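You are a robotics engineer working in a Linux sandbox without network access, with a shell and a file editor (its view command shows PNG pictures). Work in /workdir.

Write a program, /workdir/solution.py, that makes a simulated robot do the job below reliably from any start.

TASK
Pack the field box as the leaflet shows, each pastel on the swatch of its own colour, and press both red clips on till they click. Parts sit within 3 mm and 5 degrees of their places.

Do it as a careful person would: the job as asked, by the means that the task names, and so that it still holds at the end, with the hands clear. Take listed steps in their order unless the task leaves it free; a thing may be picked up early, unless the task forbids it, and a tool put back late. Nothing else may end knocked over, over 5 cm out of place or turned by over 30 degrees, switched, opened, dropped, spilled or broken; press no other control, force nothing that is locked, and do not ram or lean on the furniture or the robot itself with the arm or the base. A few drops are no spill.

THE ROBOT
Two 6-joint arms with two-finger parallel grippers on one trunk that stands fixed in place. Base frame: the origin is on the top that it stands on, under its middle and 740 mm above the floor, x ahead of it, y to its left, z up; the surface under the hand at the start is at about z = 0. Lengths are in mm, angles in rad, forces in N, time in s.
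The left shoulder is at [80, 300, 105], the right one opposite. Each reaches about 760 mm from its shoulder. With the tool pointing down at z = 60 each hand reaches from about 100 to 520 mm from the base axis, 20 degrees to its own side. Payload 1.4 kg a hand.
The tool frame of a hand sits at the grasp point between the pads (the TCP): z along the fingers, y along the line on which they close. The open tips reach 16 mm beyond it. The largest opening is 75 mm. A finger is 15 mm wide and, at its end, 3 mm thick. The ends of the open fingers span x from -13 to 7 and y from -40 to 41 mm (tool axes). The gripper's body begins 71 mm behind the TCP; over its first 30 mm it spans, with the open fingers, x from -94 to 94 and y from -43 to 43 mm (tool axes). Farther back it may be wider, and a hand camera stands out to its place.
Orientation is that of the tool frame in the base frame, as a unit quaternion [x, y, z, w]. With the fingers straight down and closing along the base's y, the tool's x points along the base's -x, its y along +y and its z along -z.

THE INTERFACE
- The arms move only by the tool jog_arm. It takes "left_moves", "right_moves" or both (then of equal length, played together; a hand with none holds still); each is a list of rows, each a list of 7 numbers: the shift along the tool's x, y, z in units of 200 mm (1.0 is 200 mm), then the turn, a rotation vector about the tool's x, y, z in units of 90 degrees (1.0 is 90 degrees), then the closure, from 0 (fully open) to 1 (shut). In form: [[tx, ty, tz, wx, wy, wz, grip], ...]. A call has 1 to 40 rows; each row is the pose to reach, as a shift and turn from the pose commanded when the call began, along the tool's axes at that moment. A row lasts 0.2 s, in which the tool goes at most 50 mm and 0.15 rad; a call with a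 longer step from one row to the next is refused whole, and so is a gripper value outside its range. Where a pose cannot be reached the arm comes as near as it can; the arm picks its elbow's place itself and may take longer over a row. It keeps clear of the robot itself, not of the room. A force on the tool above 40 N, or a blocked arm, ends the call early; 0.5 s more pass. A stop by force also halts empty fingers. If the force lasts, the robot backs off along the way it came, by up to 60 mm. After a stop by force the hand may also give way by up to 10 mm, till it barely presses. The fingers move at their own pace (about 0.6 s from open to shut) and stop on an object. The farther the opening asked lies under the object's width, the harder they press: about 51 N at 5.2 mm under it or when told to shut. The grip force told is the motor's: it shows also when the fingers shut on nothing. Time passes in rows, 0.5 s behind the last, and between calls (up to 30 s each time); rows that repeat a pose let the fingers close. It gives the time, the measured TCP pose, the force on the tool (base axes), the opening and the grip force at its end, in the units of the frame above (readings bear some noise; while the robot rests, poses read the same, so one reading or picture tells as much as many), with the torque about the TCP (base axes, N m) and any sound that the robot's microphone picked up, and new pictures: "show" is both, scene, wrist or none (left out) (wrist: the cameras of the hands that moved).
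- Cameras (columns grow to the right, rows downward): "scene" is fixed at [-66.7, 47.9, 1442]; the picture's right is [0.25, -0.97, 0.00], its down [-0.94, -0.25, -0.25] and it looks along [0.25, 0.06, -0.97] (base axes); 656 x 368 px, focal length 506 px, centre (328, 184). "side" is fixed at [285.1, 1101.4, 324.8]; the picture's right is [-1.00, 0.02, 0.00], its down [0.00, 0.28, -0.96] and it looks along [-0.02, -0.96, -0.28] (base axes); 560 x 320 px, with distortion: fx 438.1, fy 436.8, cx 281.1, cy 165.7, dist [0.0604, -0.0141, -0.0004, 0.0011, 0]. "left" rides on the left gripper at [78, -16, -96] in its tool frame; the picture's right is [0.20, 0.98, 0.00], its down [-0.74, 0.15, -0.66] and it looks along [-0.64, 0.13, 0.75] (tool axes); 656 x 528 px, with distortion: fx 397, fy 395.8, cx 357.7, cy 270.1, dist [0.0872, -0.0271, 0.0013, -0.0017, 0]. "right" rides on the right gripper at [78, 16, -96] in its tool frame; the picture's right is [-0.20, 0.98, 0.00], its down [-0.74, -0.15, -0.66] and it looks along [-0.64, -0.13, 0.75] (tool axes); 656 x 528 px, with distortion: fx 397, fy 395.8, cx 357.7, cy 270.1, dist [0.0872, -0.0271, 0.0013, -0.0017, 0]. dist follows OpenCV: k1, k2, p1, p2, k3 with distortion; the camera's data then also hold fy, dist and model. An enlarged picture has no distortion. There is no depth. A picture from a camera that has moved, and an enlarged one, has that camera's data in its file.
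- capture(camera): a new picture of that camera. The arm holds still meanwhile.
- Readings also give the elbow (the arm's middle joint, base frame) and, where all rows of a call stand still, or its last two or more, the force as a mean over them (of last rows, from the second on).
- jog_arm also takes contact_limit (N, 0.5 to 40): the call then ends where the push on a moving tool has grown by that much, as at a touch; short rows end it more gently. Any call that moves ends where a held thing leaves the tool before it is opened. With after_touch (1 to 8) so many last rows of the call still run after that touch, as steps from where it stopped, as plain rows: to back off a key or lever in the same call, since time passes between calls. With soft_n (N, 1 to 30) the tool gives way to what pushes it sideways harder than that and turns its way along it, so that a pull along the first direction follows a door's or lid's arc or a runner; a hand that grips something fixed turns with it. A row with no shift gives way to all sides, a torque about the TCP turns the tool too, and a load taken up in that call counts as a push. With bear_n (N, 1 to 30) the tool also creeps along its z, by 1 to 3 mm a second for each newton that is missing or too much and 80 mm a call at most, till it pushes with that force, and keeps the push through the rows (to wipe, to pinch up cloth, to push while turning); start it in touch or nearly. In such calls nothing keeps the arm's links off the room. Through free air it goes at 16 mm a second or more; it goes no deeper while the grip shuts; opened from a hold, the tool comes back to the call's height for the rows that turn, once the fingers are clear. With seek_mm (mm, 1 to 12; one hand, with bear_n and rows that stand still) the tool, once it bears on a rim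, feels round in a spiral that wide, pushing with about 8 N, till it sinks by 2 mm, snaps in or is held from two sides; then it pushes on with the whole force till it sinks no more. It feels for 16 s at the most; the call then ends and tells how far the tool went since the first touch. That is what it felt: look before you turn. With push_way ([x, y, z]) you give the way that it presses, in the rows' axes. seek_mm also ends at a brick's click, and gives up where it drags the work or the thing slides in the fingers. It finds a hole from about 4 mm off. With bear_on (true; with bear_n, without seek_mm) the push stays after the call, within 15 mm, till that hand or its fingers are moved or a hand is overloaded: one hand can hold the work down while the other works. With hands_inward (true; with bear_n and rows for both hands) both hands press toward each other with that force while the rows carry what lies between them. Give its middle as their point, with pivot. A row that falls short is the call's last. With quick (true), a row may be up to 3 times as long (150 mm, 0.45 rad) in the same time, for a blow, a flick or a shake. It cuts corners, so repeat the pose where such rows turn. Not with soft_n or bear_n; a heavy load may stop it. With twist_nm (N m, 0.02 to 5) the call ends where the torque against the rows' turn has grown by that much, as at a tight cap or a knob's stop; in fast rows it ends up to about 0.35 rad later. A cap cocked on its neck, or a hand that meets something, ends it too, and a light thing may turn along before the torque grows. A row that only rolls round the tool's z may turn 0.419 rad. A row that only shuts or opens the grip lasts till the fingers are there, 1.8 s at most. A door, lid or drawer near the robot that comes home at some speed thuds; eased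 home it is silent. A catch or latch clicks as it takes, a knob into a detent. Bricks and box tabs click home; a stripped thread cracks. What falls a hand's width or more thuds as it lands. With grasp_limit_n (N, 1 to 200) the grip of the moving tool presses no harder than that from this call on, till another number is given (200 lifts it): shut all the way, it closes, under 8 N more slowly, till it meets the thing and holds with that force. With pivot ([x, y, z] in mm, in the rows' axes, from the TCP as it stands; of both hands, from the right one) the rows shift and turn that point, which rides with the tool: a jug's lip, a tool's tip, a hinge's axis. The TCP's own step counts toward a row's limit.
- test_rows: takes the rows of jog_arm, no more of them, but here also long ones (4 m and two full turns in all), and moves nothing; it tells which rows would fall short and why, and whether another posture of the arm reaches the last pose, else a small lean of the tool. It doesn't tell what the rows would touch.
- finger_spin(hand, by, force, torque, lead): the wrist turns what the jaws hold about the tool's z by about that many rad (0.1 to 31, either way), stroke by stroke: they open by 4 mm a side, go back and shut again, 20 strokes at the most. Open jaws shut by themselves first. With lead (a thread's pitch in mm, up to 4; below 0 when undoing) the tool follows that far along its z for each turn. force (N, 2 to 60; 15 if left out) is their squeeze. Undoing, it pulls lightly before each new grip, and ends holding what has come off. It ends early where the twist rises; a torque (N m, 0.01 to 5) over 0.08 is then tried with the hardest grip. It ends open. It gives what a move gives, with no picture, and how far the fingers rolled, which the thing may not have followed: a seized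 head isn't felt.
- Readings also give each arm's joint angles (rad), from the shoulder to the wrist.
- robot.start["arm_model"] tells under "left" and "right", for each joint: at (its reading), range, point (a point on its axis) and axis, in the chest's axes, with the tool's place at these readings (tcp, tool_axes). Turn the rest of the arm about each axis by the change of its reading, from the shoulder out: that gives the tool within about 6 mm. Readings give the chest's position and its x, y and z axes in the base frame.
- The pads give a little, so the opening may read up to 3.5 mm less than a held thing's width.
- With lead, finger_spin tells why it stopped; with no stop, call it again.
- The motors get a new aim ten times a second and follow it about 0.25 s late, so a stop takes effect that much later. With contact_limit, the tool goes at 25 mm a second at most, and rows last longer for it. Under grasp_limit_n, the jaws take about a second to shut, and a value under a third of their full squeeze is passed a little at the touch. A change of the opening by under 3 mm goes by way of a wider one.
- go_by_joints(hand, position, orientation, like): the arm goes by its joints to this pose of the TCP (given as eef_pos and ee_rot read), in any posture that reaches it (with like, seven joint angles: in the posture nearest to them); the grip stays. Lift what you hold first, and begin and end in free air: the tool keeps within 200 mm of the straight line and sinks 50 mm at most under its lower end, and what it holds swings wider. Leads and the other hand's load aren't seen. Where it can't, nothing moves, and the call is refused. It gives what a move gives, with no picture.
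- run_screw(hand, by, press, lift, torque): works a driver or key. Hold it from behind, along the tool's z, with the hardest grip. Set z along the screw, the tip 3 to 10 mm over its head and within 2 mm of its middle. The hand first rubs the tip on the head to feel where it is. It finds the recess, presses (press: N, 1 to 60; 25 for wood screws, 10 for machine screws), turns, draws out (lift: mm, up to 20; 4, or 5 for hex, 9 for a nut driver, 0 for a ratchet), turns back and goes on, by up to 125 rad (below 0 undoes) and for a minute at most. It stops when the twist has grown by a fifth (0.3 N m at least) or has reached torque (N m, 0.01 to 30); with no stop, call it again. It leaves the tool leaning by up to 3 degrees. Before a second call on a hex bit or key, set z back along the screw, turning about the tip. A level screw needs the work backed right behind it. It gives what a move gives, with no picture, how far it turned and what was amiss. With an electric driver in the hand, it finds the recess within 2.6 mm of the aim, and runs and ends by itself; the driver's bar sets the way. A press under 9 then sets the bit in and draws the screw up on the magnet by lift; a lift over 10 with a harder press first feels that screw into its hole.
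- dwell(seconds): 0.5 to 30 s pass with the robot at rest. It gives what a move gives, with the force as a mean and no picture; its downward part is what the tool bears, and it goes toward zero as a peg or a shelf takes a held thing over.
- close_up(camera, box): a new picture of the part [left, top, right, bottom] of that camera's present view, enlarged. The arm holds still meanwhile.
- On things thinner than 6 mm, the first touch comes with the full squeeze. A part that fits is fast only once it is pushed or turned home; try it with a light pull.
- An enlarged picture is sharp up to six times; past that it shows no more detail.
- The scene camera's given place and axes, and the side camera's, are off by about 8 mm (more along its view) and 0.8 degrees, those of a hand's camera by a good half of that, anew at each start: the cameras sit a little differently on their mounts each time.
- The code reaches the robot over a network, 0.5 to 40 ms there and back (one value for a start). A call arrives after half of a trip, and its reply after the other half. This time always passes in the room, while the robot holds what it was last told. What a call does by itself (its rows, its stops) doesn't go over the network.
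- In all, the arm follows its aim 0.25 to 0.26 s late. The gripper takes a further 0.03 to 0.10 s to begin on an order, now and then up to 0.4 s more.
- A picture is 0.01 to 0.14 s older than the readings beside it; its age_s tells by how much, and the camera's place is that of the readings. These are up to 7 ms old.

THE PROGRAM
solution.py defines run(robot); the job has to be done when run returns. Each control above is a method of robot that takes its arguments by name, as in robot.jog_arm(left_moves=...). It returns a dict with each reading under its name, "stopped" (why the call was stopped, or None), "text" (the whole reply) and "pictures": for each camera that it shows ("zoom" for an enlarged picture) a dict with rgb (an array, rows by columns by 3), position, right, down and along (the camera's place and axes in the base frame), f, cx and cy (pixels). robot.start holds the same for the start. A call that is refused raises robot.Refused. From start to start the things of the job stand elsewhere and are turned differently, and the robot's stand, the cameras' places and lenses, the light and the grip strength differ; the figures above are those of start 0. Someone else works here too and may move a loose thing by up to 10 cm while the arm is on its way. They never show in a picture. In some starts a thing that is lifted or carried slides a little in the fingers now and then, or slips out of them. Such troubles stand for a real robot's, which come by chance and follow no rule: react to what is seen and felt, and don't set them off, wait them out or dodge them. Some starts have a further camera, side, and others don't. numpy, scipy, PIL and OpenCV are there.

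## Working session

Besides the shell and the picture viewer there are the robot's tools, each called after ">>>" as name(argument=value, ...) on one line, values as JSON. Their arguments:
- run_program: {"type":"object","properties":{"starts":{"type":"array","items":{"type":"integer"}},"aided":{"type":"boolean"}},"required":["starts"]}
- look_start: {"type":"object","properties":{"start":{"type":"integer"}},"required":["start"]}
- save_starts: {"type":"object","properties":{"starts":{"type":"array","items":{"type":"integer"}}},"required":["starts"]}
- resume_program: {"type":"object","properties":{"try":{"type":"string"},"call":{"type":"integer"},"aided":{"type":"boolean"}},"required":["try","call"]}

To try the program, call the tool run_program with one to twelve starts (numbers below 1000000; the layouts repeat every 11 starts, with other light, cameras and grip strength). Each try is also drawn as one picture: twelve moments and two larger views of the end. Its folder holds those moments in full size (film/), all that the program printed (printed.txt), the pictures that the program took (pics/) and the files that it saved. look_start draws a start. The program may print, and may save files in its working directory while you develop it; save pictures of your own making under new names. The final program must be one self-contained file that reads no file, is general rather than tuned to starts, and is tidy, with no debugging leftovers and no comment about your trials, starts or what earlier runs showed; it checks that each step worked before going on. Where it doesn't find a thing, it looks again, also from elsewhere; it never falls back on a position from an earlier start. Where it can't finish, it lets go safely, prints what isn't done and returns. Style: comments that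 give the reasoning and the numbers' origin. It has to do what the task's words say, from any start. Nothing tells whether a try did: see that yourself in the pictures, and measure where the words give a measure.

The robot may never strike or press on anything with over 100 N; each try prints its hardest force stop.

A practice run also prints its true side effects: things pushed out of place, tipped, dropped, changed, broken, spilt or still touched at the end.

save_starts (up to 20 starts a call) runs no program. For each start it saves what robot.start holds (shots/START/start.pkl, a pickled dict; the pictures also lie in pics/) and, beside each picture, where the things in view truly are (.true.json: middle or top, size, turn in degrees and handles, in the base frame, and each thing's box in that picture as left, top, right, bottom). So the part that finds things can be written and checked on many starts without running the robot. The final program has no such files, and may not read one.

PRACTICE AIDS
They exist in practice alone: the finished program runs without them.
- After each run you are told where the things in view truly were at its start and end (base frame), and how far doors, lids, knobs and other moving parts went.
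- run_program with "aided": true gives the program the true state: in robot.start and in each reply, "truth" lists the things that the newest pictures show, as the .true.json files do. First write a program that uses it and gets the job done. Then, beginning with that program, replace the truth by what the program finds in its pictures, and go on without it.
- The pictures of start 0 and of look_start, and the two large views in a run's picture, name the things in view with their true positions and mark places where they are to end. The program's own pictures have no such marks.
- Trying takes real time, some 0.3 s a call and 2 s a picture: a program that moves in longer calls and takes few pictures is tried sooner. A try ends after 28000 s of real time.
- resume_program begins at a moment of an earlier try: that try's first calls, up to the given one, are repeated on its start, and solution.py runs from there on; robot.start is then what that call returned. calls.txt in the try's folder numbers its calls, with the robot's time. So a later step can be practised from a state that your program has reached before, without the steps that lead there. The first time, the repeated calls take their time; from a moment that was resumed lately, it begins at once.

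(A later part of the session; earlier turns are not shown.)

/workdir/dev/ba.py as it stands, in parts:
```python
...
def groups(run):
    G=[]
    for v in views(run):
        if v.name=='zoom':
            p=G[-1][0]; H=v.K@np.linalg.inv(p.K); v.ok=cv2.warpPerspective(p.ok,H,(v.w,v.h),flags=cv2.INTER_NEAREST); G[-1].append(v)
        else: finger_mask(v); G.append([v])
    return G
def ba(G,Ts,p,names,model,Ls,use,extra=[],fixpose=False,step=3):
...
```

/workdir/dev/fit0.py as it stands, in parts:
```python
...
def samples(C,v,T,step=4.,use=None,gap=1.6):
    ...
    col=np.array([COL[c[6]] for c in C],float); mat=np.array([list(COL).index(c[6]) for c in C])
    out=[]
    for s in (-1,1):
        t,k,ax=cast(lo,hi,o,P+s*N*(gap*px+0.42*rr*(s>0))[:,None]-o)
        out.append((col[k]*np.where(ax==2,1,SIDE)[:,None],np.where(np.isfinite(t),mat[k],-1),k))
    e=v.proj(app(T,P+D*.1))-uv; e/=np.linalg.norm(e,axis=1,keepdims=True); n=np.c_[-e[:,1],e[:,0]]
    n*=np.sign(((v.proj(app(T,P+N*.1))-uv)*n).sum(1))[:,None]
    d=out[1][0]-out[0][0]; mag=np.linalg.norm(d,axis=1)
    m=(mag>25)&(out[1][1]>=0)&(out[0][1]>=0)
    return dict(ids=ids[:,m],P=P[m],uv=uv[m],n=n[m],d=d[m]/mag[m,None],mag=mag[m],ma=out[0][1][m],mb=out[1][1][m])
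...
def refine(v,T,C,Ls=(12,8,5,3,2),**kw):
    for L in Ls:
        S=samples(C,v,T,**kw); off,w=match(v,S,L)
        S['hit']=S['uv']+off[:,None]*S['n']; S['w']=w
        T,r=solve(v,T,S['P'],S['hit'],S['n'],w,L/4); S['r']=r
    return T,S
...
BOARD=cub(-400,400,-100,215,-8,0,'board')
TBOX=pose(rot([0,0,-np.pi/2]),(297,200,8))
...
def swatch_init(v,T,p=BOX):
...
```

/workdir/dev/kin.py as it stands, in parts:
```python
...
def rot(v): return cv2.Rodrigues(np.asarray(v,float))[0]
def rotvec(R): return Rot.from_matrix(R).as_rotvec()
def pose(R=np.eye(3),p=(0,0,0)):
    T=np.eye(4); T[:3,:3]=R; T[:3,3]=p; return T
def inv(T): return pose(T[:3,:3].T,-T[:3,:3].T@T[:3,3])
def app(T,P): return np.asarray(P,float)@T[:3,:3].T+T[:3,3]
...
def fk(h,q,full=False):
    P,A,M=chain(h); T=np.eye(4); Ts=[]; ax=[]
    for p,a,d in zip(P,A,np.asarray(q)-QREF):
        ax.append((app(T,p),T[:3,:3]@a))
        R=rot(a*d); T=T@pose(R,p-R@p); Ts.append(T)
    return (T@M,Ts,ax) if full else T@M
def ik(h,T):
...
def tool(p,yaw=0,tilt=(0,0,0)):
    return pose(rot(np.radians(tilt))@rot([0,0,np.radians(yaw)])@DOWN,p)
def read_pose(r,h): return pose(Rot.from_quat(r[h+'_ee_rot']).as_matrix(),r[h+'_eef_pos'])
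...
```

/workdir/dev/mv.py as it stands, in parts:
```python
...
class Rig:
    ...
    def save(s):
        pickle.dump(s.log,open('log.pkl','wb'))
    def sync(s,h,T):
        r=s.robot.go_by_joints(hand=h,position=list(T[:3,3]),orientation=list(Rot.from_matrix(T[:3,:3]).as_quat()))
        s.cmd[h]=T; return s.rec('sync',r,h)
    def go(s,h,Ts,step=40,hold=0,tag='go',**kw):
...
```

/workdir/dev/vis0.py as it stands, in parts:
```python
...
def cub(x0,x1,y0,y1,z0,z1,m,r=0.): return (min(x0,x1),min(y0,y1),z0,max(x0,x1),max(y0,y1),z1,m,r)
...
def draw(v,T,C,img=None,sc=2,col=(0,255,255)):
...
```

View /workdir/v/a.png

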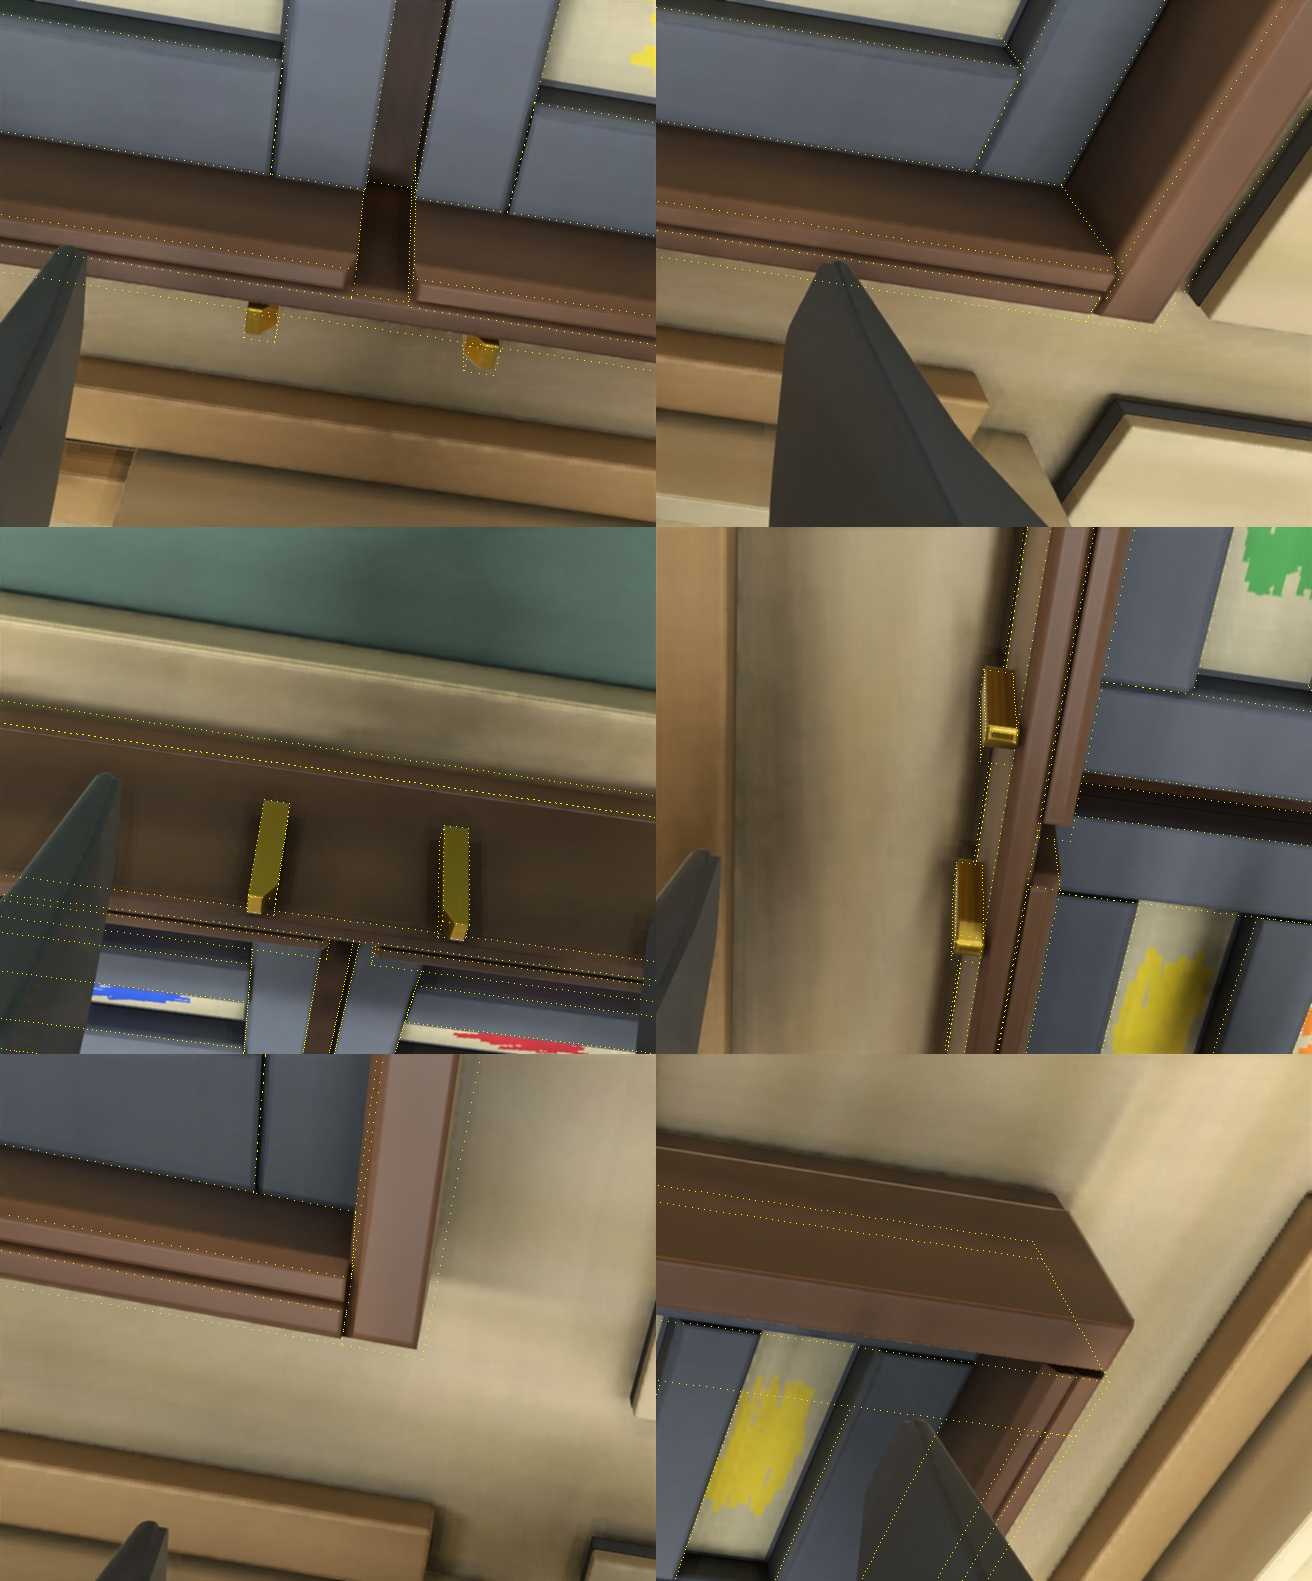

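```bash
cd /workdir; cat >> dev/ba.py <<'E'
def box2(p):
    p=type('P',(),p); C=[cub(-144,144,-p.W,p.W,0,p.zb,'wall',.3)]
    for s in (-1,1):
        C+=[cub(s*p.xe,s*144,-p.W,p.W,p.zb,p.zt-p.cz,'wall',.3),cub(s*(p.xe+p.cw),s*144,-p.W,p.W,p.zb,p.zt,'wall',.3),cub(-p.xe-1,p.xe+1,s*(p.yw),s*p.W,p.zb,p.zt,'wall',.3)]
        for x in (-p.pitch/2,p.pitch/2):
            for u in (-1,1):
                C.append(cub(x+u*p.g0,x+u*p.g1,s*p.W,s*p.gy,p.gz0,p.gz1-3,'brass',.2)); C.append(cub(x+u*p.g2,x+u*p.g1,s*p.W,s*p.gy,p.gz0,p.gz1,'brass',.2))
    for b in (-1,0,1):
        x=b*p.pitch
        def span(sl): return (-p.xe if b<0 else x-p.pitch/2+sl),(p.xe if b>0 else x+p.pitch/2-sl)
        for s in (-1,1): C+=[cub(*span(p.slot),s*p.yl,s*p.yw,p.zb,p.zt-p.cz,'wall',.3),cub(*span(p.slot+p.cw),s*(p.yl+p.cw),s*p.yw,p.zb,p.zt,'wall',.3)]
        a,c=span(p.fs)
        for e,z in ((0,p.zf-p.fz),(p.fw,p.zf)):
            C+=[cub(a,x-p.px-e,-p.yl,p.yl,p.zb,z,'foam',.2),cub(x+p.px+e,c,-p.yl,p.yl,p.zb,z,'foam',.2)]
            ys=[-p.yl]+[(k-1.5)*p.row+s*(p.py+e) for k in range(4) for s in (-1,1)]+[p.yl]
            for k in range(5): C.append(cub(x-p.px-e,x+p.px+e,ys[2*k],ys[2*k+1],p.zb,z,'foam',.2))
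        C.append(cub(x-p.px-1,x+p.px+1,-70,70,p.zb-1,p.zp,'paper'))
    return C
def kinfit(V,Tc,h='left',show=True):
    Q=[ik(h,read_pose(v.r,h)) for v in V]; X0=inv(read_pose(V[0].r,h))@V[0].T
    def pred(x,q):
        T,Ts,ax=fk(h,q,True)
        com=[app(Ts[1],[80,300,240]),app(Ts[2],[200,300,410]),app(Ts[3],[325,300,380]),app(Ts[5],[305,300,290])]; ms=[1.5,1.0,.45,1.1]
        tau=np.array([sum(m*np.cross(c-p,[0,0,-9.81e-3])@a for k,(m,c) in enumerate(zip(ms,com)) if (1,2,3,5)[k]>=j) for j,(p,a) in enumerate(ax)])
        return fk(h,q+x[:6]+x[12:18]*tau)@X0@pose(rot(x[6:9]),x[9:12]*200),tau
    def res(x,prior=True):
        r=[]
        for q,T in zip(Q,Tc):
            P=pred(x,q)[0]; r.append(np.r_[app(T,[0,0,170])-app(P,[0,0,170]),np.degrees(rotvec(T[:3,:3]@P[:3,:3].T))*3])
        return np.r_[np.ravel(r),x[:6]/.05,x[6:9]/.008,x[9:12]/.025,x[12:]/.01] if prior else np.array(r)/[1,1,1,3,3,3]
    x=least_squares(res,np.zeros(18)).x
    if show:
        print('off',np.degrees(x[:6]),'cam',np.degrees(x[6:9]),x[9:12]*200,'compl deg/Nm',np.degrees(x[12:]))
        print(np.c_[res(x,False),[pred(x,q)[1] for q in Q]])
    return lambda v:pred(x,ik(h,read_pose(v.r,h)))[0]
E
sed -i "s/m=(mag>25)&(out\[1\]\[1\]>=0)/m=(mag>25)\&((out[0][1]!=out[1][1])|(out[0][1]==4))\&(out[1][1]>=0)/" dev/fit0.py
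cat > dev/t4.py <<'E'
from ba import *
Ts,p=pickle.load(open('v/Ts3.pkl','rb'))
G=groups('runs/005_start0')[:13]; del G[10]
G2=groups('runs/006_start0'); G+=[G2[k] for k in (0,1,2,3,4,6,8)]
pr=kinfit([g[0] for g in G[:-1]],[TBOX@inv(T) for T in Ts[:-1]],show=False)
Ts[-1]=inv(pr(G[-1][0]))@TBOX
for k in ('rw','rf','zl'): del p[k]
p.update(cz=3,cw=1.5,fz=2,fw=1,g2=14.5,zt=37,gz1=38,zf=17,zb=5.5,slot=3.3,yw=79,W=83,g0=13,g1=16.5)
use=lambda c:c[6]!='board'
Ts[-1],S=refine(G[-1][0],Ts[-1],box2(p)+[BOARD],Ls=(10,8,6,4,3),use=use)
names=[k for k in p if k not in ('zb','cz','cw','yw','slot','fz')]
ba(G,Ts,p,names,box2,(5,4,3,3,2.5,2.5,2.1,2),use,[BOARD])
pickle.dump((Ts,p),open('v/Ts4.pkl','wb'))
kinfit([g[0] for g in G],[TBOX@inv(T) for T in Ts])
C=box2(p); ims=[draw(v,T,C,sc=1) for g,T in zip(G,Ts) for v in g[1:]]
cv2.imwrite('v/a.png',np.vstack([np.hstack([ims[a][:400],ims[b][:400]]) for a,b in ((0,1),(2,5),(7,8))]))
E
echo 'export MALLOC_TRIM_THRESHOLD_=1000000000 MALLOC_MMAP_THRESHOLD_=1000000000 OPENBLAS_NUM_THREADS=1' > env.sh; . ./env.sh; time python3 dev/t4.py
```

```text
2 0.208 {'W': 83.4, 'zt': 35.8, 'xe': 134.0, 'yl': 74.6, 'zf': 16.3, 'zp': 6.5, 'pitch': 91.6, 'fs': 3.4, 'px': 28.4, 'py': 8.9, 'row': 32.8, 'g0': 12.7, 'g1': 16.7, 'gy': 87.5, 'gz0': 17.9, 'gz1': 36.5, 'fw': 0.6, 'g2': 14.0}
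off [-0.97  1.29 -1.3   1.29 -2.49 -3.62] cam [0.25 0.05 0.3 ] [-5.62 -4.36  7.12] compl deg/Nm [-0.   -0.13  0.06 -0.28  0.16  0.  ]
[[ 1.13 -2.23 -0.11 -0.43  0.37 -0.19  0.    6.28  4.85 -0.23  0.   -0.  ]
 [ 1.05  0.07 -0.76  0.01  0.37 -0.    0.    6.69  4.88 -0.2   0.07 -0.  ]
 [ 1.19  1.53 -1.56  0.25  0.65  0.07  0.    7.93  4.89 -0.18  0.12 -0.  ]
 [ 0.37  0.86 -0.29 -0.12 -0.44 -0.12  0.    4.34  4.88 -0.2   0.09 -0.  ]
 [-0.24  0.59 -0.41  0.3  -0.17 -0.24  0.    4.35  5.12  0.05  0.21  0.  ]
 [-0.08 -1.34  0.07  0.16 -0.49 -0.1   0.    4.07  5.05 -0.02  0.21 -0.  ]
 [ 1.27 -1.55 -0.11  0.   -0.31 -0.    0.    1.85  5.02 -0.03  0.21  0.  ]
 [-0.1  -0.36  0.56 -0.34 -0.13 -0.04  0.    5.92  5.07 -0.01  0.21 -0.  ]
 [ 0.77  2.36 -0.66  0.4   0.04  0.01  0.    6.17  5.02 -0.05  0.21 -0.  ]
 [ 0.2   1.66 -0.97 -0.12  0.12  0.05  0.    5.3   4.95 -0.12 -0.18 -0.  ]
 [-0.92  0.37 -0.66  0.12  0.34 -0.07  0.    6.95  4.98 -0.09 -0.19  0.  ]
 [ 1.45  2.82 -0.74 -0.16  0.11 -0.05  0.    3.35  4.93 -0.14 -0.17 -0.  ]
 [ 0.39 -0.61 -1.61 -0.35  1.57 -0.09  0.    7.73  4.83 -0.22  0.03 -0.  ]
 [ 2.05  0.73  0.01 -0.3  -0.15  0.01  0.    3.57  4.82 -0.22  0.05 -0.  ]
 [ 0.66  1.05  0.05 -0.36  0.05 -0.11  0.    0.42  5.29  0.22  0.01  0.  ]
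 [ 1.58 -0.78 -0.3   0.08 -0.48 -0.25  0.    1.5   5.07 -0.    0.21  0.  ]
 [-0.37 -1.43 -0.14 -0.05  1.09 -0.03  0.    6.6   5.05  0.02  0.22 -0.  ]
 [-1.99 -1.88  6.91  2.25 -1.07  1.22  0.    8.68  4.85 -0.23 -0.03  0.  ]
 [ 0.53 -2.73  0.41 -0.59  0.01 -0.26  0.    4.08  5.05 -0.   -0.22 -0.  ]]
real	0m30.876s
user	0m27.564s
sys	0m3.242s
```

View /workdir/v/a.png

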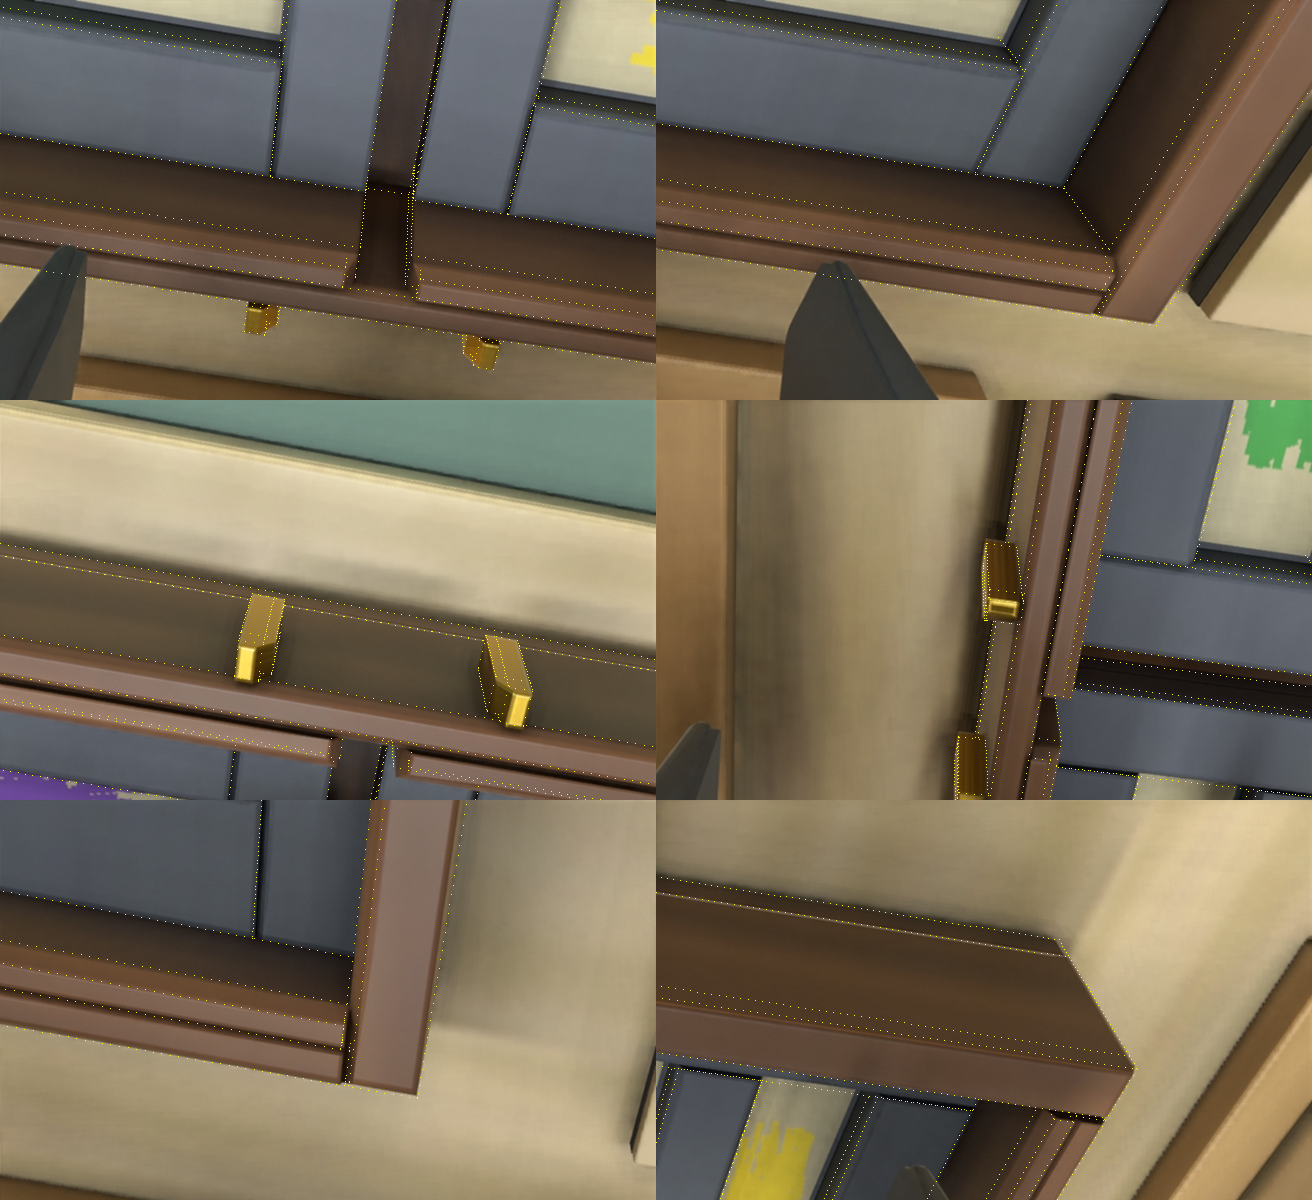

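```bash
cd /workdir; python3 - <<'E'
s=open('dev/ba.py').read()
s=s.replace("        C.append(cub(x-p.px-1,x+p.px+1,-70,70,p.zb-1,p.zp,'paper'))","""        C.append(cub(x-p.px-1,x+p.px+1,-70,70,p.zb-1,p.zp-.1,'foam'))
        for k in range(4): C.append(cub(x-p.qx,x+p.qx,(k-1.5)*p.row-p.qy,(k-1.5)*p.row+p.qy,p.zb-1,p.zp,'paper'))""")
s=s.replace("C=[cub(-144,144,-p.W,p.W,0,p.zb,'wall',.3)]","C=[cub(-144,144,-p.W,p.W,p.z0,p.zb,'wall',.3)]")
s+='''
def rack(p):
    p=type('P',(),p); C=[cub(p.bx0,p.bx1,p.by0,p.by1,p.bz-8,p.bz,'board',.3),cub(-900,900,-400,900,p.bz-9,p.bz-8,'mat')]
    for s in (-1,1):
        C.append(cub(-p.rx,p.rx,p.y+s*p.r0,p.y+s*p.r1,p.bz,p.rz,'rail',.5))
        C.append(cub(s*p.d0,s*p.d1,p.y-p.dt,p.y+p.dt,p.bz,p.dz,'div',.4))
    for y in (58,166):
        x=-250+p.cx; y+=p.cy
        C+=[cub(x-p.cl,x+p.cl,y-p.cw,y+p.cw,p.cz0,p.cz1,'cover',.4),cub(x-p.cl+p.ci,x+p.cl-p.ci,y-p.cw+p.ci,y+p.cw-p.ci,p.bz,p.cz0,'black',.4),cub(x-p.kl,x+p.kl,y-p.kw,y+p.kw,p.cz1,p.kz,'knob',1.5)]
    return C
'''
open('dev/ba.py','w').write(s)
E
cat > dev/t5.py <<'E'
from ba import *
Ts,p=pickle.load(open('v/Ts4.pkl','rb'))
G=groups('runs/005_start0')[:13]; del G[10]
G2=groups('runs/006_start0'); G+=[G2[k] for k in (0,1,2,3,4,6,8)]
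use=lambda c:c[6]!='board'
p.update(qx=28,qy=8.5,px=29,py=9.3,z0=0,W=84,pitch=92,row=33,yl=75,xe=135,zt=36)
names=[k for k in p if k not in ('zb','cz','cw','yw','slot','fz','zt','W')]
ba(G,Ts,p,names,box2,(3,3,2.5,2.1,2),use,[BOARD])
pickle.dump((Ts,p),open('v/Ts5.pkl','wb'))
q=dict(bx0=-390,bx1=395,by0=-97,by1=225,bz=0,rx=150,y=140,r0=3.5,r1=15,rz=8,d0=10,d1=167,dt=2.5,dz=30,cx=0,cy=0,cl=74,cw=42,cz0=6,cz1=12,ci=1,kl=20,kw=7,kz=28)
C=rack(q)+box2(p)
cv2.imwrite('v/a.png',np.vstack([np.hstack([draw(G[i][0],Ts[i],C,sc=1)[:400] for i in r]) for r in ((0,4),(7,8),(10,17))]))
E
. ./env.sh; time python3 dev/t5.py
```

```text
2 0.219 {'xe': 134.2, 'yl': 75.0, 'zf': 16.7, 'zp': 9.5, 'pitch': 91.7, 'fs': 3.4, 'px': 28.5, 'py': 9.0, 'row': 33.0, 'g0': 12.7, 'g1': 16.7, 'gy': 87.8, 'gz0': 17.6, 'gz1': 37.6, 'fw': 0.7, 'g2': 13.0, 'qx': 28.0, 'qy': 8.7, 'z0': 0.0}
real	0m40.472s
user	0m20.332s
sys	0m18.561s
```

View /workdir/v/a.png

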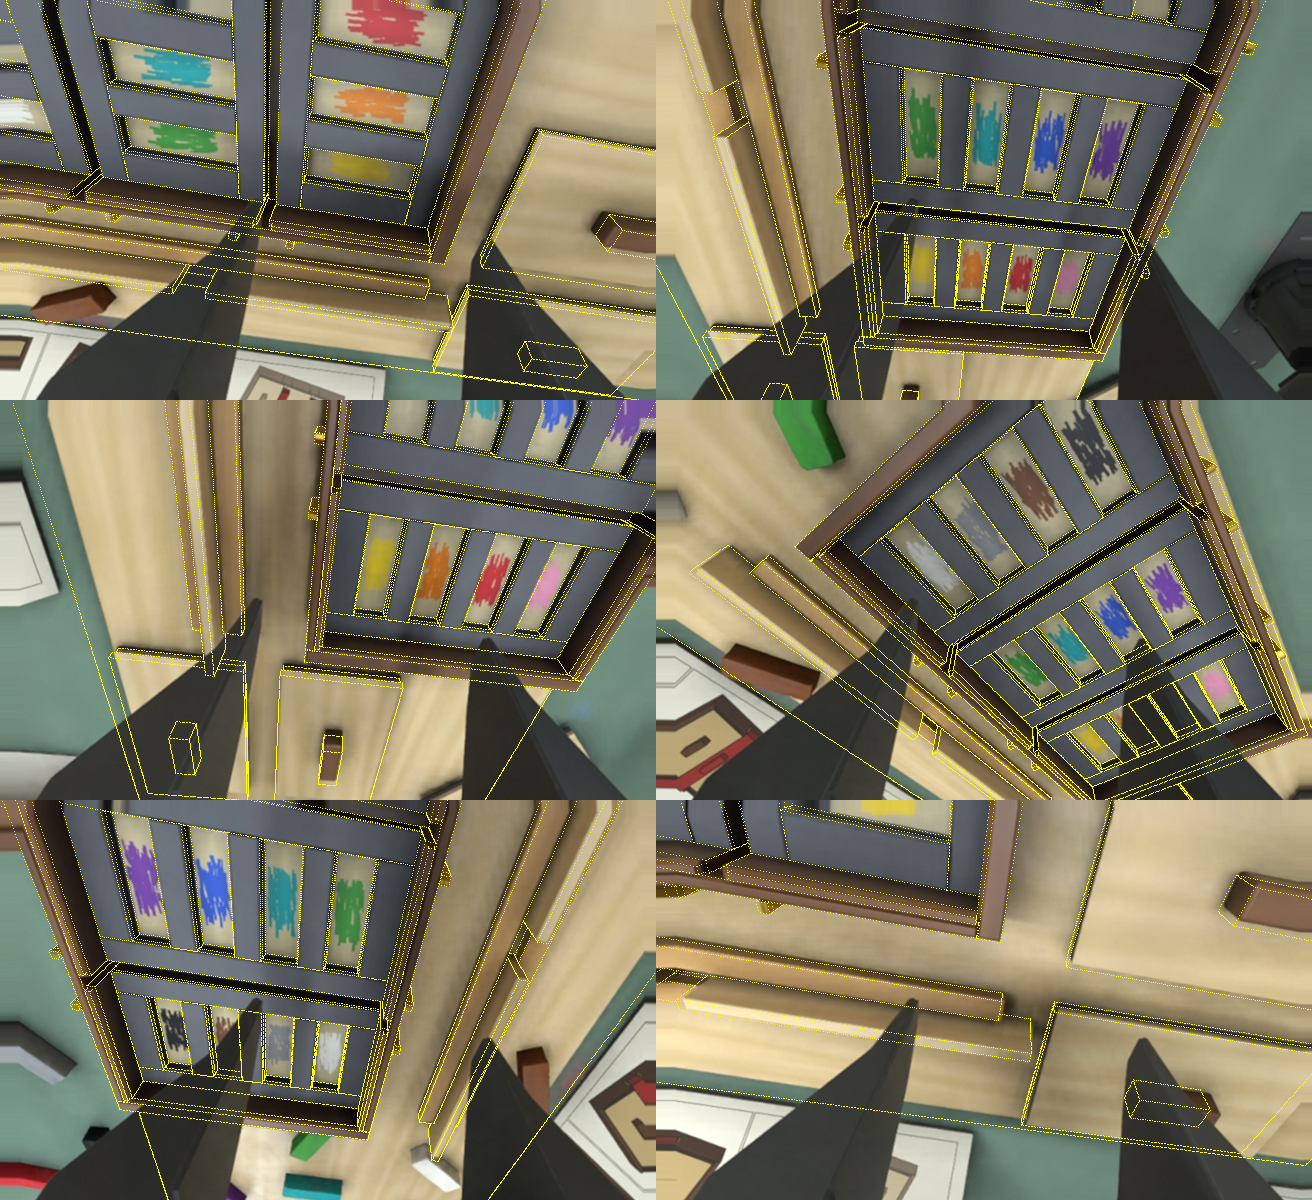

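```bash
cd /workdir; cat > dev/t6.py <<'E'
from ba import *
Ts,p=pickle.load(open('v/Ts5.pkl','rb'))
G1=groups('runs/005_start0'); G=G1[:13]; del G[10]
G2=groups('runs/006_start0'); G+=[G2[k] for k in (0,1,2,3,4,6,8)]
pr=kinfit([g[0] for g in G],[TBOX@inv(T) for T in Ts],show=False)
q=dict(bx0=-390,bx1=395,by0=-97,by1=215,bz=0,rx=150,y=140,r0=3.5,r1=15,rz=8,d0=10,d1=167,dt=2.5,dz=30,cx=0,cy=0,cl=74,cw_=42,cz0=6,cz1=12,ci=1,kl=20,kw=7,kz=28)
p.update(q); p['g2']=14
def model(p): return box2(p)+rack({**p,'cw':p['cw_']})
use=lambda c:c[6]!='mat'
for g in [G1[k] for k in (13,14,15,16,17,18)]+[G2[5],G2[7]]:
    T,S=refine(g[0],inv(pr(g[0]))@TBOX,model(p),Ls=(10,8,6,4,3),use=use); print(S['w'].mean(),np.median(abs(S['r'])))
    G.append(g); Ts.append(T)
names=[k for k in p if k not in ('zb','cz','cw','yw','slot','fz','z0','g2','cl')]
ba(G,Ts,p,names,model,(6,4,3,3,2.5,2.1,2),use)
pickle.dump((Ts,p),open('v/Ts6.pkl','wb'))
kinfit([g[0] for g in G],[TBOX@inv(T) for T in Ts])
C=model(p); ims=[draw(v,T,C,sc=1) for g,T in zip(G,Ts) for v in g[1:]]
cv2.imwrite('v/a.png',np.vstack([np.hstack([ims[a][:400],ims[b][:400]]) for a,b in ((1,5),(6,9))]))
E
. ./env.sh; time python3 dev/t6.py
```

```text
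0.6638695708814932 1.1110728180687133
0.6605097423787977 0.9861435815897485
0.8735191182344123 0.4342963775381484
0.8702974464640333 0.5080029133179257
0.7640438893692391 0.7453021319437999
0.5332557681232304 0.6606265959463389
0.6973603411739557 1.092244385225525
0.8747003711877774 0.41120886337208307
2 0.16 {'W': 83.4, 'zt': 37.1, 'xe': 134.0, 'yl': 74.8, 'zf': 17.6, 'zp': 10.4, 'pitch': 91.7, 'fs': 3.5, 'px': 28.7, 'py': 9.0, 'row': 32.9, 'g0': 12.7, 'g1': 16.8, 'gy': 87.6, 'gz0': 18.3, 'gz1': 37.8, 'fw': 0.7, 'qx': 27.9, 'qy': 8.7, 'bx0': -398.2, 'bx1': 397.4, 'by0': -99.3, 'by1': 212.8, 'bz': -2.0, 'rx': 149.4, 'y': 139.6, 'r0': 4.3, 'r1': 15.8, 'rz': 7.9, 'd0': 9.9, 'd1': 165.3, 'dt': 2.9, 'dz': 28.3, 'cx': 0.3, 'cy': -0.0, 'cw_': 42.0, 'cz0': 7.1, 'cz1': 7.4, 'ci': 0.8, 'kl': 21.7, 'kw': 6.8, 'kz': 25.3}
off [-0.81  1.07 -1.79  1.23 -2.49 -3.59] cam [ 0.08 -0.12  0.14] [-4.95 -3.73  5.55] compl deg/Nm [ 0.   -0.07  0.16  0.04 -0.22 -0.  ]
[[ 0.42 -1.55  0.45 -0.13 -0.09 -0.07  0.    6.28  4.85 -0.23  0.   -0.  ]
 [ 0.78  0.9  -0.01  0.19  0.03  0.09  0.    6.69  4.88 -0.2   0.07 -0.  ]
 [ 1.19  2.39 -0.26  0.31  0.07  0.1   0.    7.93  4.89 -0.18  0.12 -0.  ]
 [ 0.75  1.6  -0.6   0.11 -0.22 -0.01  0.    4.34  4.88 -0.2   0.09 -0.  ]
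 [ 0.33  1.4  -0.3   0.18  0.04 -0.11  0.    4.35  5.12  0.05  0.21  0.  ]
 [ 0.29 -0.42  0.07  0.03 -0.05  0.04  0.    4.07  5.05 -0.02  0.21 -0.  ]
 [ 0.83 -0.91 -0.98  0.05 -0.18  0.02  0.    1.85  5.02 -0.03  0.21  0.  ]
 [ 0.4   0.33  0.8  -0.07  0.19  0.08  0.    5.92  5.07 -0.01  0.21 -0.  ]
 [ 1.22  3.19 -0.06  0.46  0.05  0.13  0.    6.17  5.02 -0.05  0.21 -0.  ]
 [ 0.15  2.24 -0.64 -0.05 -0.04  0.16  0.    5.3   4.95 -0.12 -0.18 -0.  ]
 [-0.63  1.09  0.03  0.01  0.2   0.02  0.    6.95  4.98 -0.09 -0.19  0.  ]
 [ 0.89  3.44 -1.25 -0.06 -0.17  0.02  0.    3.35  4.93 -0.14 -0.17 -0.  ]
 [ 0.27  0.18  0.43  0.01  0.15  0.07  0.    7.73  4.83 -0.22  0.03 -0.  ]
 [ 1.62  1.27 -0.65 -0.03 -0.2   0.11  0.    3.57  4.82 -0.22  0.05 -0.  ]
 [ 1.41  1.31 -1.48 -0.09 -0.13  0.03  0.    0.42  5.29  0.22  0.01  0.  ]
 [ 1.56 -0.02 -0.88  0.11 -0.18 -0.21  0.    1.5   5.07 -0.    0.21  0.  ]
 [ 0.03 -0.37  1.05 -0.04  0.3  -0.07  0.    6.6   5.05  0.02  0.22 -0.  ]
 [ 1.24 -1.23  0.14 -0.33  0.06  0.23  0.    8.68  4.85 -0.23 -0.03  0.  ]
 [ 0.33 -2.55  0.41 -0.46 -0.25 -0.15  0.    4.08  5.05 -0.   -0.22 -0.  ]
 [-1.18 -1.95  1.25  0.06 -0.17 -0.68  0.    8.59  5.06 -0.02  0.21  0.  ]
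 [ 0.62  2.   -0.24  0.    0.54  0.23  0.    9.61  4.98 -0.1  -0.2  -0.  ]
 [ 0.64 -1.2   0.3  -0.09  0.16 -0.16  0.    9.6   4.85 -0.23  0.02  0.  ]
 [ 1.34  1.51 -0.73  0.26  0.18  0.12  0.   10.33  4.85 -0.21  0.02  0.  ]
 [ 2.03 -3.33  0.77 -0.73 -0.01 -0.07  0.    8.79  4.88 -0.19 -0.08  0.  ]
 [ 2.28 -4.04  0.44 -0.68  0.15 -0.16  0.    8.35  4.95 -0.13  0.18  0.  ]
 [ 0.78 -2.03  1.37 -0.34  0.4   0.14  0.    8.33  5.02 -0.05  0.2  -0.  ]
 [ 0.55  0.09  0.29  0.04  0.12 -0.04  0.    9.76  4.87 -0.2   0.05 -0.  ]]
real	1m10.339s
user	1m1.642s
sys	0m7.804s
```

View /workdir/v/a.png

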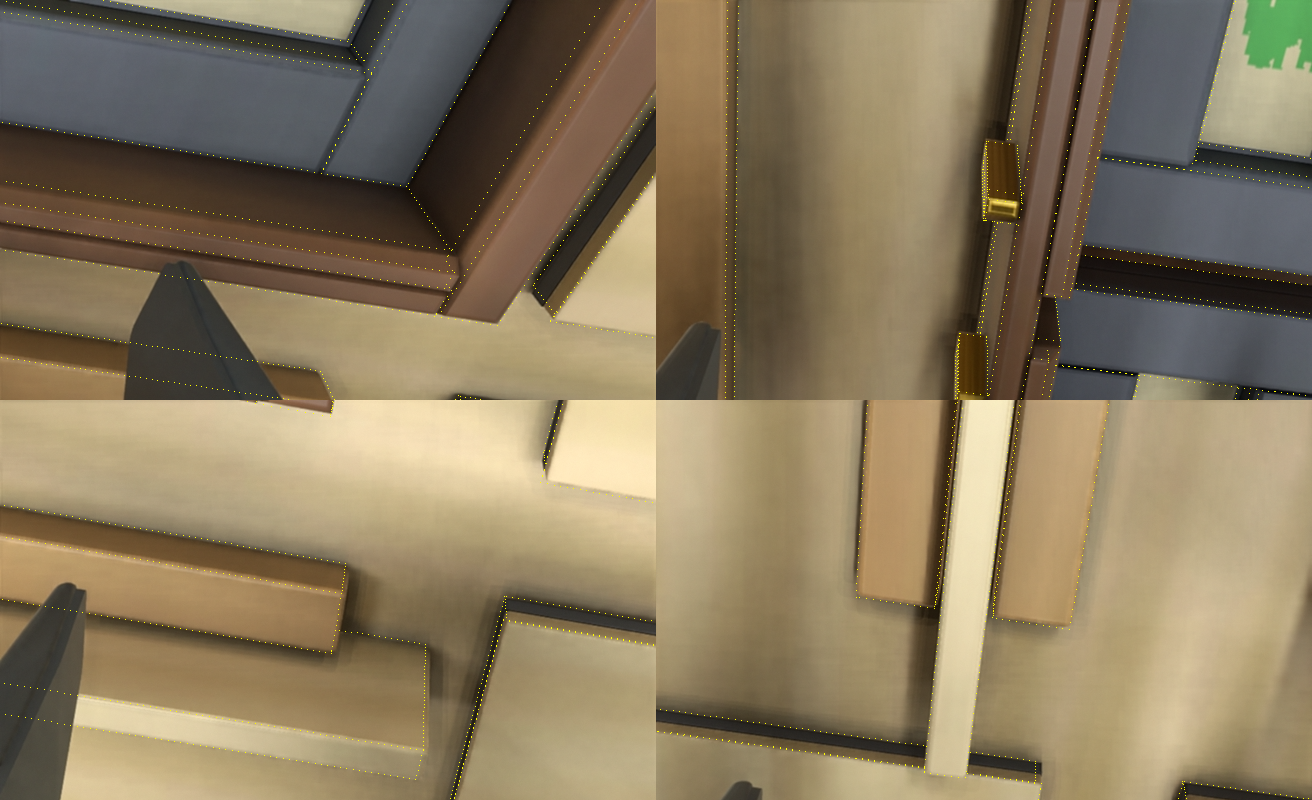

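```bash
cd /workdir; cat > dev/e3.py <<'E'
def run(robot):
    g=Rig(robot); h='left'
    g.sync(h,tool((380,300,125)))
    p=np.array([310,215,85.])
    T=lambda d,y=90: tool(p+d,y)
    g.go(h,T([0,0,0]))
    for k in range(3):
        for s in (1,-1):
            d=np.zeros(3); d[k]=20*s
            g.go(h,[T(d),T(d*0)],step=10,hold=1,show='wrist',tag=f'from {d}')
    for k in range(2):
        for a in (1,2,3,4,3,2,1,0):
            d=np.zeros(3); d[k]=a
            g.go(h,T(d),show='wrist',tag=f'step {d}')
    # decaying joint dither
    q0=ik(h,T([0,0,0]))
    for k in range(2):
        for s in (1,-1):
            d=np.zeros(3); d[k]=20*s
            path=[T(d),T(d*0)]+[fk(h,q0+(-1)**i*a*np.array([1,1,-1,1.5,1.5,1.5])) for i,a in enumerate((.012,.01,.008,.006,.004,.002)) for _ in range(1)]+[T(d*0)]
            g.go(h,path,step=20,hold=1,show='wrist',tag=f'dith {d}')
    r=robot.dwell(seconds=5); g.go(h,T([0,0,0]),show='wrist',tag='wait')
    g.save()
E
cat dev/kin.py dev/mv.py dev/e3.py > solution.py
cat > dev/t7.py <<'E'
from ba import *
import sys
Ts,p=pickle.load(open('v/Ts6.pkl','rb'))
def model(p): return box2(p)+rack({**p,'cw':p['cw_']})
use=lambda c:c[6]!='mat'; C=model(p)
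G=groups(sys.argv[1]); T0=None
for g in G:
    v=g[0]
    if T0 is None:
        T=swatch_init(v,inv(v.T)@TBOX,p); T,S=refine(v,T,C,Ls=(14,10,8,6,4,3,2),use=use)
        T0=T; v0=v; X=inv(v.T)@read_pose(v.r,'left')
    T,S=refine(v,inv(v.T)@v0.T@T0,C,Ls=(6,3,2),use=use)
    A=TBOX@inv(T)@X; A0=TBOX@inv(T0)@X; R=read_pose(v.r,'left'); R0=read_pose(v0.r,'left'); c=v.e['cmd']['left']
    print(f"{v.e['tag']:22s}",'read-cmd',R[:3,3]-c[:3,3],'true-read',(A[:3,3]-A0[:3,3])-(R[:3,3]-R0[:3,3]),np.degrees(rotvec(A[:3,:3]@A0[:3,:3].T)-rotvec(R[:3,:3]@R0[:3,:3].T)),'dq',((ik('left',R)-ik('left',c))*1000).round(0))
E
```

```text
(no output)
```

>>> run_program(starts=[0])

```text
start 0: the program ran to its end; ended at 41 s after 30 calls; force stops 0; side effects: none; picture: runs/007_start0/film.png
truly, at the start (base frame, mm): field box middle [297.0, 200.0, 28.0], turned -90.0 degrees; chunky pastel middle [101.0, 142.0, 9.0], turned -115.0 degrees; chunky pastel middle [529.0, -118.0, 13.0], turned -141.0 degrees; chunky pastel middle [68.0, -122.0, 9.0], turned -10.0 degrees; chunky pastel middle [438.0, -190.0, 17.0], turned 169.0 degrees; chunky pastel middle [343.0, 14.0, 17.0], turned 66.0 degrees; chunky pastel middle [348.0, -70.0, 17.0], turned 179.0 degrees; chunky pastel middle [462.0, -120.0, 17.0], turned -45.0 degrees; chunky pastel middle [260.0, -95.0, 17.0], turned 122.0 degrees; chunky pastel middle [454.0, -13.0, 17.0], turned -41.0 degrees; chunky pastel middle [133.0, 61.0, 9.0], turned 129.0 degrees; chunky pastel middle [491.0, 101.0, 17.0], turned -64.0 degrees; chunky pastel middle [153.0, -61.0, 9.0], turned -86.0 degrees; foam-lined cover middle [183.0, 495.0, 21.0], turned -44.0 degrees; foam-lined cover middle [355.0, 450.0, 22.0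], turned 0.0 degrees; foam-lined cover middle [463.0, 450.0, 22.0], turned 0.0 degrees
truly, at the end (base frame, mm): field box middle [335.0, 204.0, 28.0], turned -90.0 degrees; chunky pastel middle [101.0, 142.0, 9.0], turned -115.0 degrees; chunky pastel middle [529.0, -118.0, 13.0], turned -141.0 degrees; chunky pastel middle [68.0, -122.0, 9.0], turned -10.0 degrees; chunky pastel middle [438.0, -190.0, 17.0], turned 169.0 degrees; chunky pastel middle [343.0, 14.0, 17.0], turned 66.0 degrees; chunky pastel middle [348.0, -70.0, 17.0], turned 179.0 degrees; chunky pastel middle [462.0, -120.0, 17.0], turned -45.0 degrees; chunky pastel middle [260.0, -95.0, 17.0], turned 122.0 degrees; chunky pastel middle [454.0, -13.0, 17.0], turned -41.0 degrees; chunky pastel middle [133.0, 61.0, 9.0], turned 129.0 degrees; chunky pastel middle [491.0, 101.0, 17.0], turned -64.0 degrees; chunky pastel middle [153.0, -61.0, 9.0], turned -86.0 degrees; foam-lined cover middle [183.0, 495.0, 21.0], turned -44.0 degrees; foam-lined cover middle [355.0, 450.0, 22.0], turned 0.0 degrees; foam-lined cover middle [463.0, 450.0, 22.0], turned 0.0 degrees
```

```bash
cd /workdir; . ./env.sh; d=$(ls -d runs/* | tail -1); python3 dev/t7.py $d
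```

```text
from [20.  0.  0.]     read-cmd [ 1.4  0.6 -1.1] true-read [-0.14  0.63 -0.51] [0.02 0.18 0.18] dq [-5. 10. -5. -1. -2. -7.]
from [-20.   0.   0.]  read-cmd [-0.5 -0.1 -1.8] true-read [-0.43 -0.66 -1.25] [ 0.3   0.21 -0.02] dq [-1.  3.  5. -4. -2. -1.]
from [ 0. 20.  0.]     read-cmd [-1.2 -0.1 -1.1] true-read [-0.03  0.36 -0.75] [0.13 0.23 0.11] dq [ 0. -2.  7. -3. -2. -3.]
from [  0. -20.   0.]  read-cmd [ 1.4 -0.7  0.7] true-read [ 0.16  0.14 -1.17] [-0.01  0.31  0.01] dq [ 1.  6. -9.  3. -2.  1.]
from [ 0.  0. 20.]     read-cmd [-0.8 -0.7  1.7] true-read [ 0.74  0.36 -0.62] [-0.14  0.5   0.44] dq [ 2. -5. -2.  5. -1. -0.]
from [  0.   0. -20.]  read-cmd [-0.3 -0.6 -1.7] true-read [-0.28 -0.38 -1.44] [ 0.16  0.27 -0.02] dq [3. 7. 0. 0. 0. 3.]
step [1. 0. 0.]        read-cmd [ 0.3 -0.4 -0.5] true-read [ 0.24 -0.02 -1.65] [0.25 0.46 0.1 ] dq [ 0.  3. -0. -1. -2.  0.]
step [2. 0. 0.]        read-cmd [-0.6 -0.4 -0.6] true-read [ 0.21 -0.07 -1.84] [0.27 0.39 0.11] dq [ 1.  2.  1.  1. -2.  1.]
step [3. 0. 0.]        read-cmd [-0.1  0.1 -0.4] true-read [ 0.2  -0.12 -1.51] [0.16 0.49 0.12] dq [-1.  1.  1. -1. -2. -1.]
step [4. 0. 0.]        read-cmd [-0.1  0.1 -0.5] true-read [ 0.02  0.14 -1.71] [0.17 0.44 0.17] dq [-2.  4. -1.  2. -2. -2.]
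step [3. 0. 0.]        read-cmd [ 0.4 -0.1 -0.4] true-read [ 0.08  0.36 -1.77] [0.09 0.39 0.11] dq [-0.  7. -5.  4. -1. -0.]
step [2. 0. 0.]        read-cmd [ 1.5 -0.1 -0.3] true-read [ 0.1   0.31 -1.28] [0.08 0.4  0.24] dq [-2. 10. -8.  2. -2. -3.]
step [1. 0. 0.]        read-cmd [ 1.8 -0.6  0.4] true-read [ 0.38  0.71 -0.42] [-0.14  0.29  0.22] dq [ 0.  8. -9.  2. -2. -1.]
step [0. 0. 0.]        read-cmd [ 1.7 -0.3  0.3] true-read [ 0.59  0.62 -0.92] [-0.04  0.37  0.22] dq [-1.  8. -8.  2. -2. -2.]
step [0. 1. 0.]        read-cmd [ 1.7 -0.8  0.1] true-read [ 0.37  0.2  -1.08] [0.01 0.45 0.15] dq [ 1.  8. -8.  1. -2.  1.]
step [0. 2. 0.]        read-cmd [ 1.9 -1.1 -0.2] true-read [-0.05 -0.19 -1.07] [0.03 0.49 0.18] dq [ 2.  9. -8. -0. -2.  2.]
step [0. 3. 0.]        read-cmd [-0.2 -1.3 -0.4] true-read [ 0.24 -0.37 -0.74] [0.08 0.39 0.07] dq [ 3.  3. -0.  0. -3.  3.]
step [0. 4. 0.]        read-cmd [ 0.2 -0.6 -0.4] true-read [-0.22 -0.5  -0.67] [-0.16  0.42  0.07] dq [ 2.  4. -2.  1. -0.  2.]
step [0. 3. 0.]        read-cmd [ 0.   0.  -0.4] true-read [-0.01 -0.12 -0.58] [-0.18  0.44  0.19] dq [-0.  3. -1.  1. -0. -2.]
step [0. 2. 0.]        read-cmd [-0.1  0.2 -0.3] true-read [-0.09  0.42 -0.36] [-0.06  0.32  0.11] dq [-3.  2. -0.  1. -3. -4.]
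step [0. 1. 0.]        read-cmd [-0.3  0.2 -0.4] true-read [ 0.17  0.69 -0.11] [-0.14  0.21  0.22] dq [-2.  3. -1.  2. -2. -5.]
step [0. 0. 0.]        read-cmd [-0.3  0.5 -0.3] true-read [ 0.2   0.65 -0.35] [-0.09  0.25  0.21] dq [-3.  3. -1.  2. -2. -6.]
dith [20.  0.  0.]     read-cmd [-0.3  0.3 -0.4] true-read [ 0.15  0.24 -0.13] [-0.28  0.32  0.18] dq [ 1. -1.  2. -1.  3.  1.]
dith [-20.   0.   0.]  read-cmd [-0.1  0.2 -0.7] true-read [-0.16 -0.23 -0.73] [ 0.03  0.13 -0.06] dq [-1.  3.  0. -0. -0. -1.]
dith [ 0. 20.  0.]     read-cmd [-0.2  0.  -0.3] true-read [ 0.23 -0.28 -0.79] [-0.01  0.43  0.15] dq [ 0. -0.  2. -1.  0. -1.]
dith [  0. -20.   0.]  read-cmd [-0.3 -0.1  0.1] true-read [ 0.4   0.11 -0.84] [-0.06  0.42  0.2 ] dq [ 1. -1.  0.  0.  0. -1.]
wait                   read-cmd [-0.3  0.   0.1] true-read [ 0.41  0.02 -0.99] [-0.01  0.43  0.19] dq [ 0. -1.  1.  0.  0. -1.]
```

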